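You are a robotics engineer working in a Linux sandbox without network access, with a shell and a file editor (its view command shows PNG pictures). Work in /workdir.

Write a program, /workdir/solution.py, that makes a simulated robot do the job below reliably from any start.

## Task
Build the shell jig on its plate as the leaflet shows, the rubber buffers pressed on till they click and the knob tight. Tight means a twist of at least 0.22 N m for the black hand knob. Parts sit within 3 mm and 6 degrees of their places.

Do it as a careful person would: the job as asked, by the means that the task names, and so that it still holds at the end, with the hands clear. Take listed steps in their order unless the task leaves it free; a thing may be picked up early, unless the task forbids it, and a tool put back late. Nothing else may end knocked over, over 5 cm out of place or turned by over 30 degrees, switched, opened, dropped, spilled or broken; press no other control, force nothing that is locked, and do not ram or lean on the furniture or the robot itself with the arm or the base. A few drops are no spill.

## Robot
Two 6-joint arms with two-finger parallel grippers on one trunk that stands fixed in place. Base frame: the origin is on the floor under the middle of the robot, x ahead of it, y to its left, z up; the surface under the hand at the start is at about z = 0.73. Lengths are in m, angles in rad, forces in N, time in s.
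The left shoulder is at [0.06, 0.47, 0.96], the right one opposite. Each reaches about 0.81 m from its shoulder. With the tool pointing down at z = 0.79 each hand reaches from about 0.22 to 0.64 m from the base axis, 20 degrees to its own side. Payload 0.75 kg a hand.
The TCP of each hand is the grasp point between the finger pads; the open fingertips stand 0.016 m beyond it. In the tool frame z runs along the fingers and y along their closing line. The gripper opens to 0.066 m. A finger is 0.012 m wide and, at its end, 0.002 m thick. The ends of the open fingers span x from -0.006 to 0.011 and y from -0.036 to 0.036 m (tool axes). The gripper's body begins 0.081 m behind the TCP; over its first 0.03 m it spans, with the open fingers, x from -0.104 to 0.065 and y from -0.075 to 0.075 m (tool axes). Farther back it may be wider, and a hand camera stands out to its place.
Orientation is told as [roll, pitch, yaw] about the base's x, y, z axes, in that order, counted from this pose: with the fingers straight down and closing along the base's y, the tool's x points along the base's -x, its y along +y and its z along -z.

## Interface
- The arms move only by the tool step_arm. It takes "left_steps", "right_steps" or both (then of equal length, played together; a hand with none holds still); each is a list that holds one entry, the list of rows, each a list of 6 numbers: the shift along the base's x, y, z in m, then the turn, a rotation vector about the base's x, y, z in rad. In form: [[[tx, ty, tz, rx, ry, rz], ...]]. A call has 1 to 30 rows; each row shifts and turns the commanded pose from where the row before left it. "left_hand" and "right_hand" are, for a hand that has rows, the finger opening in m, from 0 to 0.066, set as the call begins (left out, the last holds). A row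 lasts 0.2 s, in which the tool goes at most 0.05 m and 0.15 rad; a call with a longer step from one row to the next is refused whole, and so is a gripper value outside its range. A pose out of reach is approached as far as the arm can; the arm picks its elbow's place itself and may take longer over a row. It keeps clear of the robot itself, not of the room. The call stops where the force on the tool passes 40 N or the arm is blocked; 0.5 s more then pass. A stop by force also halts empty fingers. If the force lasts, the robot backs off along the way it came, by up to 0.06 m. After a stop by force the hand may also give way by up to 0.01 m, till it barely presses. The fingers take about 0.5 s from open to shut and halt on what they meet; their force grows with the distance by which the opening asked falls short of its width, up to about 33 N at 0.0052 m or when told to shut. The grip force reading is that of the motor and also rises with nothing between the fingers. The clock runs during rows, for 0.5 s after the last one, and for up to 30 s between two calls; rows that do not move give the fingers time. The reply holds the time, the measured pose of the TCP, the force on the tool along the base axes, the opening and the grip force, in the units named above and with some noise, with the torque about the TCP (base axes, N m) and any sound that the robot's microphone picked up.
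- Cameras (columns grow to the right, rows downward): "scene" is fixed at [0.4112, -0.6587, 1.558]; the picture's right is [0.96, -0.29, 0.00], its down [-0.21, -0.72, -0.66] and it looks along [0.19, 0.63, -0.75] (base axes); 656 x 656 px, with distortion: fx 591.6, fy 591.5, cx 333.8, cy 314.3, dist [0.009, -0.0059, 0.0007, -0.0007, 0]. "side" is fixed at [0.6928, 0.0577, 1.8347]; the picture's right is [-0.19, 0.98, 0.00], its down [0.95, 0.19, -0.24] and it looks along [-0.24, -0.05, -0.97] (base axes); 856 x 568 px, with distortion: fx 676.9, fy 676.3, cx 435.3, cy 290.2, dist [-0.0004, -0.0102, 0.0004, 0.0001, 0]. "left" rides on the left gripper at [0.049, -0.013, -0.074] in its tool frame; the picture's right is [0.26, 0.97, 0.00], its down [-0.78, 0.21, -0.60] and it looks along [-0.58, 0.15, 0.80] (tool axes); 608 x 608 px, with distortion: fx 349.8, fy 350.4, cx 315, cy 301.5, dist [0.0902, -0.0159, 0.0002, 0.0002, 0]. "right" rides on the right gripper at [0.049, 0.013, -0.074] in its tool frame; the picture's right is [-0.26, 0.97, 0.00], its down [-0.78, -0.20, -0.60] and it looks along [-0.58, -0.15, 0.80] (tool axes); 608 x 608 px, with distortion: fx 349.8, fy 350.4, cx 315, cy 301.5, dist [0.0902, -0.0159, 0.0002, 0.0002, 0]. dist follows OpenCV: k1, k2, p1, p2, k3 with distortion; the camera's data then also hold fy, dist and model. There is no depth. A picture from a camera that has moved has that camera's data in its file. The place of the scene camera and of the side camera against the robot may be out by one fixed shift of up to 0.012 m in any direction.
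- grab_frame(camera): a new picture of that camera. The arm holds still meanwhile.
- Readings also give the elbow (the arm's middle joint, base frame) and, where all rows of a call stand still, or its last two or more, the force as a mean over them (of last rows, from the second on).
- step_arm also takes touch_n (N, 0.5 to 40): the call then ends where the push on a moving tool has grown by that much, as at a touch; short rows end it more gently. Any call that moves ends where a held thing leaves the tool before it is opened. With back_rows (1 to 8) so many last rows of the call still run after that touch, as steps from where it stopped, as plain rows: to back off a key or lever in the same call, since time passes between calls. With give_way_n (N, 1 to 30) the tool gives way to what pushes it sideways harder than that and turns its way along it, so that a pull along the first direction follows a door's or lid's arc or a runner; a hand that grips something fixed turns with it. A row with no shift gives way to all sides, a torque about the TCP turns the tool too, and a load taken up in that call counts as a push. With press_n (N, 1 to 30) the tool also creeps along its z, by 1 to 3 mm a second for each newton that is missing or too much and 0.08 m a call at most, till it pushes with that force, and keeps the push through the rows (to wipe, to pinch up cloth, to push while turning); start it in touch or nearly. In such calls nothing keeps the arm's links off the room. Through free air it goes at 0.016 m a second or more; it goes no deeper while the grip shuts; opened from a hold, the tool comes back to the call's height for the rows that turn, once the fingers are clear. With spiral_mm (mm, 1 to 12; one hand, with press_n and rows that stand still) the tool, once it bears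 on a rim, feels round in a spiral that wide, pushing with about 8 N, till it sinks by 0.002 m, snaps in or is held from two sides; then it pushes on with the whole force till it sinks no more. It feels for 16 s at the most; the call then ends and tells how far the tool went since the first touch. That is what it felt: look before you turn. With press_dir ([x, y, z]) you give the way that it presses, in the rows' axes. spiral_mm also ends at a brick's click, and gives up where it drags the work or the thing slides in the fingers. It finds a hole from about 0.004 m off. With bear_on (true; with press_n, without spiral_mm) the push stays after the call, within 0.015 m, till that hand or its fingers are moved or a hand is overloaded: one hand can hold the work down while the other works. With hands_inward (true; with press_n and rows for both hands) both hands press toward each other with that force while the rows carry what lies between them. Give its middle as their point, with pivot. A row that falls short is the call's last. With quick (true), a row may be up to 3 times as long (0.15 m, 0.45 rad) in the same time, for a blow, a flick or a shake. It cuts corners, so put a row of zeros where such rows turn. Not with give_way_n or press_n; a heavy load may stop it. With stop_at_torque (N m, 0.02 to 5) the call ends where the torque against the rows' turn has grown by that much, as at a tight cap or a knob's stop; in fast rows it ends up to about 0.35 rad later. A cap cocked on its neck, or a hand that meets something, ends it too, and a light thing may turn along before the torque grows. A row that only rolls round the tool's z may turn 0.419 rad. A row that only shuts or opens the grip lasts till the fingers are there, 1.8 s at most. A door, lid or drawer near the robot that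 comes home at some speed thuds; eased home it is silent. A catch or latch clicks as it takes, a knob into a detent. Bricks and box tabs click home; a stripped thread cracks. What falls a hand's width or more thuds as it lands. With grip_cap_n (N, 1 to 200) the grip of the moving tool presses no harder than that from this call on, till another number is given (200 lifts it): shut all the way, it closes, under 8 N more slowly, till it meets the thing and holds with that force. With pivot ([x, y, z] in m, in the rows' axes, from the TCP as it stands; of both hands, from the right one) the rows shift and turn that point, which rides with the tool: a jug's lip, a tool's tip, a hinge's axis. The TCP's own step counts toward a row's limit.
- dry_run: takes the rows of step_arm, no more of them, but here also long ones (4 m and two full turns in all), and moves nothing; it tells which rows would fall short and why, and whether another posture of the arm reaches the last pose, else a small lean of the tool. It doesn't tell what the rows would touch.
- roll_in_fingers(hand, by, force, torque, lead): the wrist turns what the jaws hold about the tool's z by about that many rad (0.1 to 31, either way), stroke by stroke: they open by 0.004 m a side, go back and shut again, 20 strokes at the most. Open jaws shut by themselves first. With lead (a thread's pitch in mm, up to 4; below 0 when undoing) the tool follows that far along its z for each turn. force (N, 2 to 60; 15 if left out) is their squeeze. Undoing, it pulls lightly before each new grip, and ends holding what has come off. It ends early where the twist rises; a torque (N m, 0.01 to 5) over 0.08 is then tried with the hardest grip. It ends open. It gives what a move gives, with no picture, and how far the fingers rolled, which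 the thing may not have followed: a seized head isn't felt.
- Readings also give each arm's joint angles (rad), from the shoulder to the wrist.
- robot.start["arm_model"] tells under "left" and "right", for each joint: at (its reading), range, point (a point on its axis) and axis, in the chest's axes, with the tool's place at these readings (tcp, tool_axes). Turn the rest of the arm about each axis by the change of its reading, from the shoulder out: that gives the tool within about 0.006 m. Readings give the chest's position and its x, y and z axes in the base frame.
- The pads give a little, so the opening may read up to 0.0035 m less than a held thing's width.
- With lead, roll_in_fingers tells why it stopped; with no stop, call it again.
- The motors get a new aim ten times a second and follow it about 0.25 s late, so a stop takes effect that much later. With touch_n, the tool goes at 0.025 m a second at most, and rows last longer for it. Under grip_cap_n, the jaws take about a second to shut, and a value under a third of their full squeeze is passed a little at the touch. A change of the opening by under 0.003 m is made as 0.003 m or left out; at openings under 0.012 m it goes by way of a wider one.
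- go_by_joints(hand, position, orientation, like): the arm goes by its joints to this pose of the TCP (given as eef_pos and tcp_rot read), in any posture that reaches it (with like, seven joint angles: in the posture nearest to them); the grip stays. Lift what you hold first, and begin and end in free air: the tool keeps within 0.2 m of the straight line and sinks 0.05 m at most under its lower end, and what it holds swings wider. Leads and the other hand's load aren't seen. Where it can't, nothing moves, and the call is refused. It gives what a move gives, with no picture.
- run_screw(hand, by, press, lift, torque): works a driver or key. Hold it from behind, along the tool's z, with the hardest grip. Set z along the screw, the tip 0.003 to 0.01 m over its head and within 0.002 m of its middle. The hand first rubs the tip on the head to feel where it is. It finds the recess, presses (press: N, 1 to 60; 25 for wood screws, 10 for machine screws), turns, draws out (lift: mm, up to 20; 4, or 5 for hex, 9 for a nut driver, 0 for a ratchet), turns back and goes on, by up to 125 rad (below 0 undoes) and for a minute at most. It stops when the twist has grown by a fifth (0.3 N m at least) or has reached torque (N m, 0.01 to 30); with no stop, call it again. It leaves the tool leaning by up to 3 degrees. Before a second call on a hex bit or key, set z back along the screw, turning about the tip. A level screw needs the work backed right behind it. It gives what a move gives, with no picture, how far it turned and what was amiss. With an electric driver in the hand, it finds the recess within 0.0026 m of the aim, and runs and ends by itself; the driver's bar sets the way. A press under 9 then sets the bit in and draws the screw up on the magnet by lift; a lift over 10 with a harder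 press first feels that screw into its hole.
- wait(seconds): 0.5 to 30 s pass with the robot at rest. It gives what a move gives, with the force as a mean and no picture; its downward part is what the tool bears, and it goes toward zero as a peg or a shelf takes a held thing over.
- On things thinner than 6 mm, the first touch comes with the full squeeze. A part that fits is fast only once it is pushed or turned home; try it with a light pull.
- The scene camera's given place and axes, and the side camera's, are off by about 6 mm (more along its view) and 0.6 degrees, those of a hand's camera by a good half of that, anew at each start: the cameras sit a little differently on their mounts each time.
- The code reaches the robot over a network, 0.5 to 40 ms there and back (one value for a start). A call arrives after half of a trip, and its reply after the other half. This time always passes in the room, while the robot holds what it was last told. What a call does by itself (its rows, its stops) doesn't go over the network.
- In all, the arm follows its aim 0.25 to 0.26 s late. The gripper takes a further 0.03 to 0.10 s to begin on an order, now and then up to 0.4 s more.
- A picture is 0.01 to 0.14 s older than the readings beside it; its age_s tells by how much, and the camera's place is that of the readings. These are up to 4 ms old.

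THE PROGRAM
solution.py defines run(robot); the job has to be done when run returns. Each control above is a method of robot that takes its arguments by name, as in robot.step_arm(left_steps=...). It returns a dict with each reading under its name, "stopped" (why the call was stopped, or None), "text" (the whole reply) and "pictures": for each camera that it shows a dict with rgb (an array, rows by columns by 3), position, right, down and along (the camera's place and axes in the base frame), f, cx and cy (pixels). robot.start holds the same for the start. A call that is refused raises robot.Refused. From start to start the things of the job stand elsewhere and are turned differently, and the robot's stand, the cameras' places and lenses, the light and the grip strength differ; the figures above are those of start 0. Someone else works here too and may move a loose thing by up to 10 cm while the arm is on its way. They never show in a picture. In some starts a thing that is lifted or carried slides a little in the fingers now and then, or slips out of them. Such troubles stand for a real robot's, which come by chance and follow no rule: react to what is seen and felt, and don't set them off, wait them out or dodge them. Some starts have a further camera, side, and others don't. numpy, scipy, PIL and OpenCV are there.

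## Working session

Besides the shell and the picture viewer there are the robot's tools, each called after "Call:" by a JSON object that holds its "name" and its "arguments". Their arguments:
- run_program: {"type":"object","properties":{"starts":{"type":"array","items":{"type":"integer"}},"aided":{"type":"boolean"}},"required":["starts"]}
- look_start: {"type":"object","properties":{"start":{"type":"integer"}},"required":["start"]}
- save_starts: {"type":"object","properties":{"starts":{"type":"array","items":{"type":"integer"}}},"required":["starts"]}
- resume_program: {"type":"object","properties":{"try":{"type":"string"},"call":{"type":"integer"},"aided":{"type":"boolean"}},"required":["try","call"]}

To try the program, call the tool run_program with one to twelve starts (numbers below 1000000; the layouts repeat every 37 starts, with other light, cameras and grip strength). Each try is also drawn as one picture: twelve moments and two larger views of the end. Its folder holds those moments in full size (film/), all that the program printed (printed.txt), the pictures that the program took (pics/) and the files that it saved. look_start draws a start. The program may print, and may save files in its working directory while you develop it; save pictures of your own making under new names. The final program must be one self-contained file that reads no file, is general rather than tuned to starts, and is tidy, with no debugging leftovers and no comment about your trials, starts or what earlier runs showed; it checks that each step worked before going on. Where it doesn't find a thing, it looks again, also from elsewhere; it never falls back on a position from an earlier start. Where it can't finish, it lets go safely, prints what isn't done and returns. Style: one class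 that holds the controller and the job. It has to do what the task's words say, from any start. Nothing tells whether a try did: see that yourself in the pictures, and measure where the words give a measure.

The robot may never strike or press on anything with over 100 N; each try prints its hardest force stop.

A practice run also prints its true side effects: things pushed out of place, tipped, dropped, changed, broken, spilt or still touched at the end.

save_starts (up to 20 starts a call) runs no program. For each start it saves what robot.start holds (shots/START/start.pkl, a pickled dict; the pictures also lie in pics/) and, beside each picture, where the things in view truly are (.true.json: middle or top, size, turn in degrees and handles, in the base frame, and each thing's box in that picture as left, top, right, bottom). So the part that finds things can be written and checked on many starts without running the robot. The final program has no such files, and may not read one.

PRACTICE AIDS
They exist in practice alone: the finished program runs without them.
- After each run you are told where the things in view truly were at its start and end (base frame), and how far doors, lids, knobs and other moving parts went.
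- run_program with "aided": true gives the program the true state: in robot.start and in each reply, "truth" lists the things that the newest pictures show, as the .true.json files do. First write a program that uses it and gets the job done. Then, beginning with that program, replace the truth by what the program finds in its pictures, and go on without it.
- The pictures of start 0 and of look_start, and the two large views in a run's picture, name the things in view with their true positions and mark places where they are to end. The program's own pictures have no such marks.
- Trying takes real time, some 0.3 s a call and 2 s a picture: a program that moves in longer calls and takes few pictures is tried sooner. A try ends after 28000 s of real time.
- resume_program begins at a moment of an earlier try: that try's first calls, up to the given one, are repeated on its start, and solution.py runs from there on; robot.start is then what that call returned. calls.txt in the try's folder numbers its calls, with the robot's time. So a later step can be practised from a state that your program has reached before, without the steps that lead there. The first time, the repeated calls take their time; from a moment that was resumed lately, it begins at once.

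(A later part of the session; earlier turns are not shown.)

View /workdir/v/a.png

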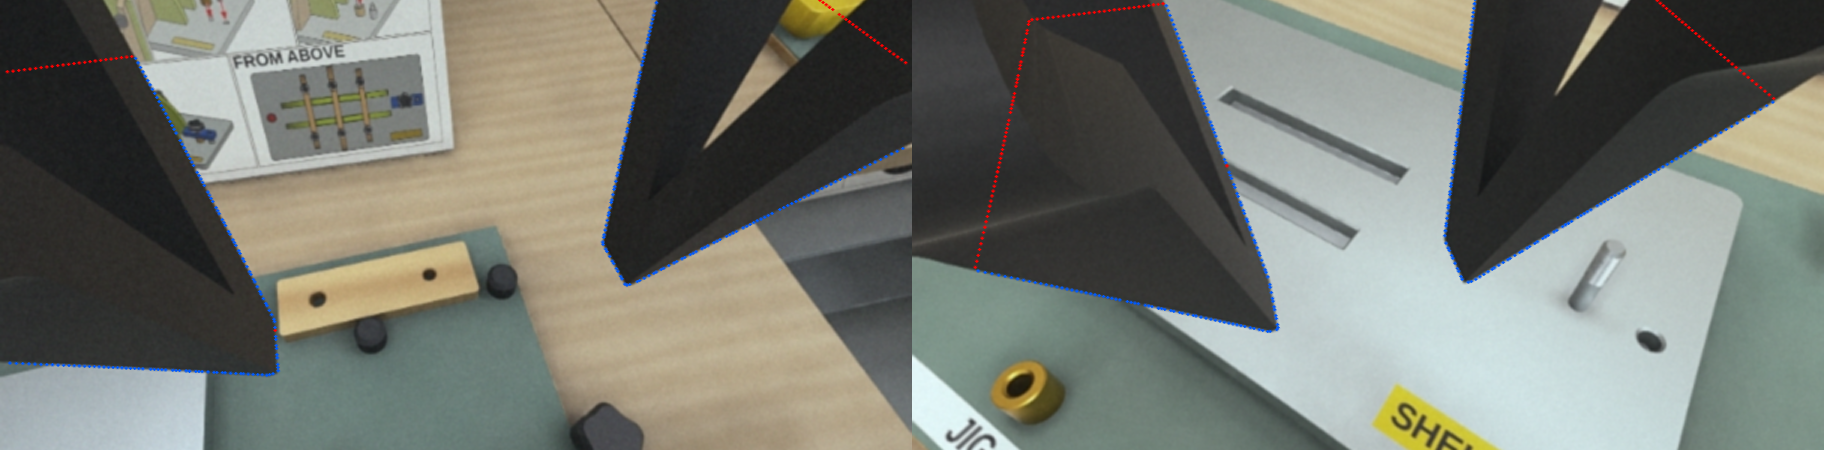

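```bash
cd /workdir; ls; ls runs src v | head -120
```

```text
G.pkl
a1.py
a2.py
a3.py
a4.py
b1.py
b2.py
b3.py
base.py
cams.pkl
cams2.pkl
cams7.pkl
fing.pkl
kin.py
lib0.py
m1.py
m2.py
meas.py
pics
runs
shots
solution.py
src
start0
v
runs:
002_start1
004_start0
005_start0
006_start0
007_start6

src:
g1_shapes.py
g2_view.py
head.py

v:
a.png
b.png
c.png
sc_a.png
sc_b.png
```

```bash
cd /workdir; cat src/head.py src/g1_shapes.py src/g2_view.py; cat base.py kin.py
```

```text
from types import SimpleNamespace as Record

import cv2
import numpy as np
from scipy.spatial.transform import Rotation

# ---------------------------------------------------------------- small geometry
EX, EY, EZ = np.eye(3)


def turn(vector):
    """Rotation matrix of a rotation vector."""
    return cv2.Rodrigues(np.asarray(vector, float))[0]


def turn_between(new, old):
    """Rotation vector that takes the axes `old` to the axes `new`."""
    return Rotation.from_matrix(new @ old.T).as_rotvec()


def unit(v):
    return v / np.maximum(np.linalg.norm(v, axis=-1, keepdims=True), 1e-12)


def wrap(angle):
    return (angle + np.pi) % (2 * np.pi) - np.pi


def pose(R=None, p=(0, 0, 0)):
    T = np.eye(4)
    T[:3, 3] = p
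    if R is not None:
        T[:3, :3] = R
    return T


def inverse(T):
    return pose(T[:3, :3].T, -T[:3, :3].T @ T[:3, 3])


def apply(T, points):
    return np.asarray(points, float) @ T[:3, :3].T + T[:3, 3]


def nudged(T, twist, about=None):
    """T turned by twist[:3] about a point (its origin by default) and shifted by twist[3:]."""
    about = T[:3, 3] if about is None else about
    R = turn(twist[:3])
    return pose(R @ T[:3, :3], about + R @ (T[:3, 3] - about) + twist[3:])


def twist_between(new, old):
    return np.r_[turn_between(new[:3, :3], old[:3, :3]), new[:3, 3] - old[:3, 3]]


# ---------------------------------------------------------------- shapes (drawn in mm)
def ring(outline, z):
    return np.c_[np.asarray(outline, float), np.full(len(outline), float(z))]


def circle(r, x=0, y=0, n=32):
    a = np.arange(n) * 2 * np.pi / n
    return np.c_[x + r * np.cos(a), y + r * np.sin(a)]


def oblong(x0, x1, y0, y1, r=0):
    if not r:
        return np.array([(x1, y1), (x0, y1), (x0, y0), (x1, y0)], float)
    a = np.linspace(0, np.pi / 2, 6)
    middles = oblong(x0 + r, x1 - r, y0 + r, y1 - r)
    return np.vstack([m + r * np.c_[np.cos(a + k * np.pi / 2), np.sin(a + k * np.pi / 2)]
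                      for k, m in enumerate(middles)])


def slab(outline, z0, z1):
    return [ring(outline, z0), ring(outline, z1)]


def lathe(profile, x=0, y=0):
    return [ring(circle(r, x, y), z) for r, z in profile]


def loft_edges(rings, step):
    """Points on the edges of a surface through rings, with tangents and both faces' normals."""
    rings = np.array(rings)
    along = np.roll(rings, -1, axis=1) - rings
    across = np.diff(rings, axis=0)
    faces = unit(np.cross(along[:-1] + along[1:], across))
    up = np.tile(EZ, (1, rings.shape[1], 1))
    rising = np.sign(across[:, 0, 2]) if len(rings) > 1 else [-1, 1]
    capped = np.concatenate([-up * rising[0], faces, up * rising[-1]])
    if len(rings) > 2 and rising[0] < 0 and rising[-1] < 0 and rings[-1, 0, 2] > 1e-3:
        capped[-1] = up[0]
    start, span, one, two = (np.concatenate([a.reshape(-1, 3), b.reshape(-1, 3)]) for a, b in (
        (rings, rings[:-1]), (along, across), (capped[:-1], faces), (capped[1:], np.roll(faces, 1, axis=1))))
    length = np.linalg.norm(span, axis=1)
    count = np.floor(length / step + 0.9173).astype(int)
    k = np.repeat(np.arange(len(count)), count)
    share = (np.arange(len(k)) - np.repeat(np.cumsum(count) - count, count) + 0.5) / count[k]
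    sharp = ((one * two).sum(1) < 0.9) | (len(rings) == 1)
    return start[k] + share[:, None] * span[k], unit(span[k]), one[k], two[k], sharp[k], length[k] / count[k]


def voxels(lofts, size):
    """The solid that the lofts enclose, as a grid that stays a little inside its surface."""
    points = np.vstack([r for rings in lofts for r in rings])
    low, high = points.min(0) - 2 * size, points.max(0) + 2 * size
    nx, ny, nz = np.ceil((high - low) / size).astype(int)
    grid = np.zeros((nz, ny, nx), np.uint8)
    for k in range(nz):
        z = low[2] + (k + 0.5) * size
        for rings in lofts:
            for a, b in zip(rings, rings[1:]):
                if (a[0, 2] < z) != (b[0, 2] < z):
                    cut = a + (b - a) * (z - a[0, 2]) / (b[0, 2] - a[0, 2])
                    corners = np.round(((cut[:, :2] - low[:2]) / size - 0.5) * 16).astype(np.int32)
                    grid[k] ^= cv2.fillPoly(np.zeros((ny, nx), np.uint8), [corners], 1, shift=4)
        grid[k] = cv2.erode(grid[k], np.ones((3, 3), np.uint8))
    grid[1:-1] &= grid[2:] & grid[:-2]
    return Record(grid=grid > 0, low=low / 1000, high=high / 1000, size=size / 1000)


def shape(*pieces):
    """Edges and solids of a thing. A piece is (lofts, frame, edge step, voxel size or None)."""
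    edges, solids = [], []
    for lofts, frame, step, size in pieces:
        R = frame[:3, :3]
        for rings in lofts:
            point, tangent, one, two, sharp, length = loft_edges(rings, step)
            edges.append((apply(frame, point / 1000), tangent @ R.T, one @ R.T, two @ R.T, sharp, length / 1000))
        if size:
            solids.append((frame, voxels(lofts, size)))
    point, tangent, one, two, sharp, length = (np.concatenate(c) for c in zip(*edges))
    return Record(point=point, tangent=tangent, one=one, two=two, sharp=sharp, length=length, solids=solids)
# ---------------------------------------------------------------- pictures
def make_view(picture):
    axes = np.array([picture['right'], picture['down'], picture['along']], float).T
    image = cv2.GaussianBlur(np.asarray(picture['rgb'], np.float32), (0, 0), 0.6)
    return Record(T=pose(Rotation.from_matrix(axes).as_matrix(), picture['position']), image=image,
                  f=np.array([picture['f'], picture.get('fy', picture['f'])]),
                  centre=np.array([picture['cx'], picture['cy']]),
                  dist=np.array(picture.get('dist', np.zeros(5)), float),
                  hidden=np.zeros(image.shape[:2], bool))


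def project(view, points):
    local = (points - view.T[:3, 3]) @ view.T[:3, :3]
    depth = np.maximum(local[:, 2], 1e-3)
    x, y = local[:, 0] / depth, local[:, 1] / depth
    k1, k2, p1, p2 = view.dist[:4]
    r2 = np.minimum(x * x + y * y, 2.5)
    gain = 1 + k1 * r2 + k2 * r2 * r2
    return np.c_[x * gain + 2 * p1 * x * y + p2 * (r2 + 2 * x * x),
                 y * gain + 2 * p2 * x * y + p1 * (r2 + 2 * y * y)] * view.f + view.centre


def rays(view, pixels):
    matrix = np.array([[view.f[0], 0, view.centre[0]], [0, view.f[1], view.centre[1]], [0, 0, 1]])
    flat = cv2.undistortPoints(np.asarray(pixels, float).reshape(-1, 1, 2), matrix, view.dist).reshape(-1, 2)
    return unit(np.c_[flat, np.ones(len(flat))] @ view.T[:3, :3].T)


def on_level(view, pixels, z):
    """Where the rays through the pixels meet the level z."""
    way = rays(view, pixels)
    return view.T[:3, 3] + way * ((z - view.T[2, 3]) / np.minimum(way[:, 2], -1e-3))[:, None]


def in_sight(view, pixels):
    height, width = view.hidden.shape
    inside = ((pixels > 3) & (pixels < (width - 4, height - 4))).all(1)
    u, v = np.clip(pixels + 0.5, 0, (width - 1, height - 1)).astype(int).T
    return inside & ~view.hidden[v, u]


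def covered(eye, points, bodies):
    """Which of the points lie behind one of the bodies, seen from the eye."""
    result = np.zeros(len(points), bool)
    for body in bodies:
        for frame, solid in body.shape.solids:
            into = inverse(body.T @ frame)
            start = apply(into, points)
            way = apply(into, eye) - start
            far = np.linalg.norm(way, axis=1)
            way = way / far[:, None] + 1e-9
            a, b = (solid.low - start) / way, (solid.high - start) / way
            enter = np.maximum(np.minimum(a, b).max(1), 0.0007)
            leave = np.minimum(np.maximum(a, b).min(1), far)
            k = np.nonzero((leave > enter) & ~result)[0]
            if len(k):
                t = enter[k, None] + (leave - enter)[k, None] * np.linspace(0.01, 0.99, 24) ** 1.3
                cell = ((start[k, None] + t[..., None] * way[k, None] - solid.low) / solid.size).astype(int)
                cell = np.clip(cell, 0, np.array(solid.grid.shape[::-1]) - 1)
                result[k] = solid.grid[cell[..., 2], cell[..., 1], cell[..., 0]].any(1)
    return result


def visible_edges(view, body, bodies, spacing=3.0):
    """Indices of evenly spread edge points of the body that the view should show."""
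    s = body.shape
    eye = apply(inverse(body.T), view.T[:3, 3])
    sight = eye - s.point
    one, two = (s.one * sight).sum(1) > 0, (s.two * sight).sum(1) > 0
    k = np.nonzero((one != two) | (s.sharp & one))[0]
    points = apply(body.T, s.point[k])
    pixels = project(view, points)
    keep = in_sight(view, pixels) & ((points - view.T[:3, 3]) @ view.T[:3, 2] > 0.015)
    k, points, pixels = k[keep], points[keep], pixels[keep]
    onward = project(view, points + (s.tangent[k] * s.length[k, None]) @ body.T[:3, :3].T)
    count = np.floor(np.cumsum(np.minimum(np.linalg.norm(onward - pixels, axis=1) / spacing, 1)) + 0.5)
    keep = np.diff(count, prepend=0) > 0
    k, points = k[keep], points[keep]
    return k[~covered(view.T[:3, 3], points, bodies)]


def match_edges(view, points, tangents, sigma):
    """For each edge point: how far off (px) the likeliest edge of the picture runs, how that
    changes as the point moves (px per m), and how far the match can be trusted."""
    pixels = project(view, points)
    along = unit(project(view, points + 1e-4 * tangents) - pixels)
    normal = np.c_[-along[:, 1], along[:, 0]]
    reach = int(np.ceil(2.5 * sigma))
    offsets = np.arange(-reach - 1.5, reach + 2)
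    lines = []
    for side in (-1.5, 0, 1.5):
        at = (pixels[:, None] + side * along[:, None] + offsets[:, None] * normal[:, None]).astype(np.float32)
        lines.append(cv2.remap(view.image, at[..., 0], at[..., 1], cv2.INTER_LINEAR, borderMode=cv2.BORDER_REPLICATE))
    profile = sum(lines) / 3
    step = np.linalg.norm(np.diff(profile, axis=1), axis=2)
    a, b, c = step[:, :-2], step[:, 1:-1], step[:, 2:]
    slant = np.linalg.norm(lines[2] - lines[0], axis=2)
    slant = (slant[:, 1:-2] + slant[:, 2:-1]) / 6
    strength = np.maximum(b - 1.5 * slant, 0) * ((b > a) & (b >= c) & (b > 3.5))
    off = np.arange(-reach, reach + 1) + np.clip(0.5 * (a - c) / np.minimum(a - 2 * b + c, -1e-6), -0.5, 0.5)
    weight = (strength / (strength + 8)) ** 2 * np.exp(-0.5 * (off / sigma) ** 2)
    best = np.arange(len(points)), weight.argmax(1)
    off = off[best]
    trust = weight[best] / (weight.sum(1) + 0.1) * in_sight(view, pixels + off[:, None] * normal)
    slope = np.stack([((project(view, points + 1e-5 * e) - pixels) * normal).sum(1) for e in np.eye(3)], 1) / 1e-5
    return off, slope, trust
import numpy as np, pickle, time
from scipy.spatial.transform import Rotation as Rot
R0=np.diag([-1.,1,-1])
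def rpy2R(r): return Rot.from_euler('xyz',r).as_matrix()@R0
def rv(w): return Rot.from_rotvec(w).as_matrix()
def toolR(yaw,tilt,roll=0): return rv([0,0,yaw])@rv([0,-tilt,0])@R0@rv([0,0,roll])
SH={'left':np.array([0.06,0.47,0.96]),'right':np.array([0.06,-0.47,0.96])}
def radial(h,p): return np.arctan2(p[1]-SH[h][1],p[0]-SH[h][0])
def wdist(h,p,R): return np.linalg.norm(np.array(p)-0.1997*R[:,2]-SH[h])
def mintilt(h,p,lim=0.585,lo=0):
    for t in np.arange(lo,1.5,0.02):
        if wdist(h,p,toolR(radial(h,p),t))<lim: return t
class B:
    def __init__(s,robot):
        s.r=robot; s.last=robot.start; s.n=0; s.log=[]
        s.c={h:(s.pos(h),s.R(h)) for h in SH}
    def pos(s,h): return np.array(s.last[h+'_eef_pos'])
    def R(s,h): return rpy2R(s.last[h+'_tcp_rot'])
    def step(s,h,rows,grip=None,**k):
        a={h+'_steps':[[[float(x) for x in r] for r in rows]]}
        if grip is not None: a[h+'_hand']=grip
        s.last=s.r.step_arm(**a,**k)
        p,R=s.c[h]
        for r in rows: p=p+r[:3]; R=rv(r[3:])@R
        s.c[h]=(p,R)
        if s.last['stopped'] or 'commanded' in s.last['text']:
            print('STOP',s.last['stopped'],[l for l in s.last['text'].split('\n') if 'comm' in l]); s.c[h]=(s.pos(h),s.R(h))
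        s.log.append((h,s.c[h],{k:v for k,v in s.last.items() if k not in('pictures','text')}))
        return s.last
    def rel(s,h,d,w=(0,0,0),v=0.04,grip=None,still=0,**k):
        d=np.array(d,float);w=np.array(w,float)
        n=int(max(1,np.ceil(np.linalg.norm(d)/v),np.ceil(np.linalg.norm(w)/0.13)))
        rows=[np.r_[d/n,w/n]]*n+[np.zeros(6)]*still
        while rows:
            r=s.step(h,rows[:30],grip,**k); rows=rows[30:]
        return r
    def go(s,h,p,R=None,**k):
        pc,Rc=s.c[h]
        if R is None: R=Rc
        assert wdist(h,p,R)<0.603,(h,p,wdist(h,p,R))
        return s.rel(h,np.array(p)-pc,Rot.from_matrix(R@Rc.T).as_rotvec(),**k)
    def show(s,h,t=''):
        l=s.last
        print(t,'t',l['time_s'],l[h+'_eef_pos'],'err',((s.pos(h)-s.c[h][0])*1000).round(1),np.degrees(Rot.from_matrix(s.R(h)@s.c[h][1].T).as_rotvec()).round(1),'F',l[h+'_contact_force'],'M',l[h+'_moment'],l[h+'_finger_gap'],l[h+'_gripper_force'],l['stopped'] or '')
    def snap(s,c,name=None):
        r=s.r.grab_frame(camera=c)
        d=dict(r['pictures'][c]); d['read']={k:v for k,v in s.last.items() if k not in('pictures',)}; d['truth']=r.get('truth'); d['cam']=c; d['cmd']=s.c.get(c)
        if name is None: name='p%03d'%s.n; s.n+=1
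        pickle.dump(d,open(name+'.pkl','wb'))
        return d
from meas import *
J6=[0,1,3,4,5,6]
class Kin:
    def __init__(s,m):
        s.at=np.array(m['at'])[J6]; s.pt=np.array(m['point'])[J6]+[0,0,0.96]; a=np.array(m['axis'])[J6]; s.ax=a/np.linalg.norm(a,axis=1)[:,None]
        s.tcp=np.array(m['tcp'])+[0,0,0.96]; u,_,vt=np.linalg.svd(np.array(m['tool_axes']).T); s.R=u@vt
    def fk(s,q):
        R=np.eye(3);t=np.zeros(3);A=[];P=[]
        for a,p,d in zip(s.ax,s.pt,q-s.at):
            A.append(R@a);P.append(R@p+t); Ri=rv(a*d); t=t+R@(p-Ri@p); R=R@Ri
        return R@s.R,R@s.tcp+t,np.array(A),np.array(P)
    def ik(s,R,p,q):
        q=q.copy()
        for i in range(30):
            Rq,pq,A,P=s.fk(q); J=np.vstack([A.T*0.2,np.cross(A,pq-P).T]); e=np.r_[Rot.from_matrix(R@Rq.T).as_rotvec()*0.2,p-pq]
            if abs(e).max()<1e-6: break
            q+=np.linalg.solve(J.T@J+1e-6*np.eye(6),J.T@e)
        return q
R0=np.diag([-1.,1,-1])
def rpy2R(r): return Rot.from_euler('xyz',r).as_matrix()@R0
```

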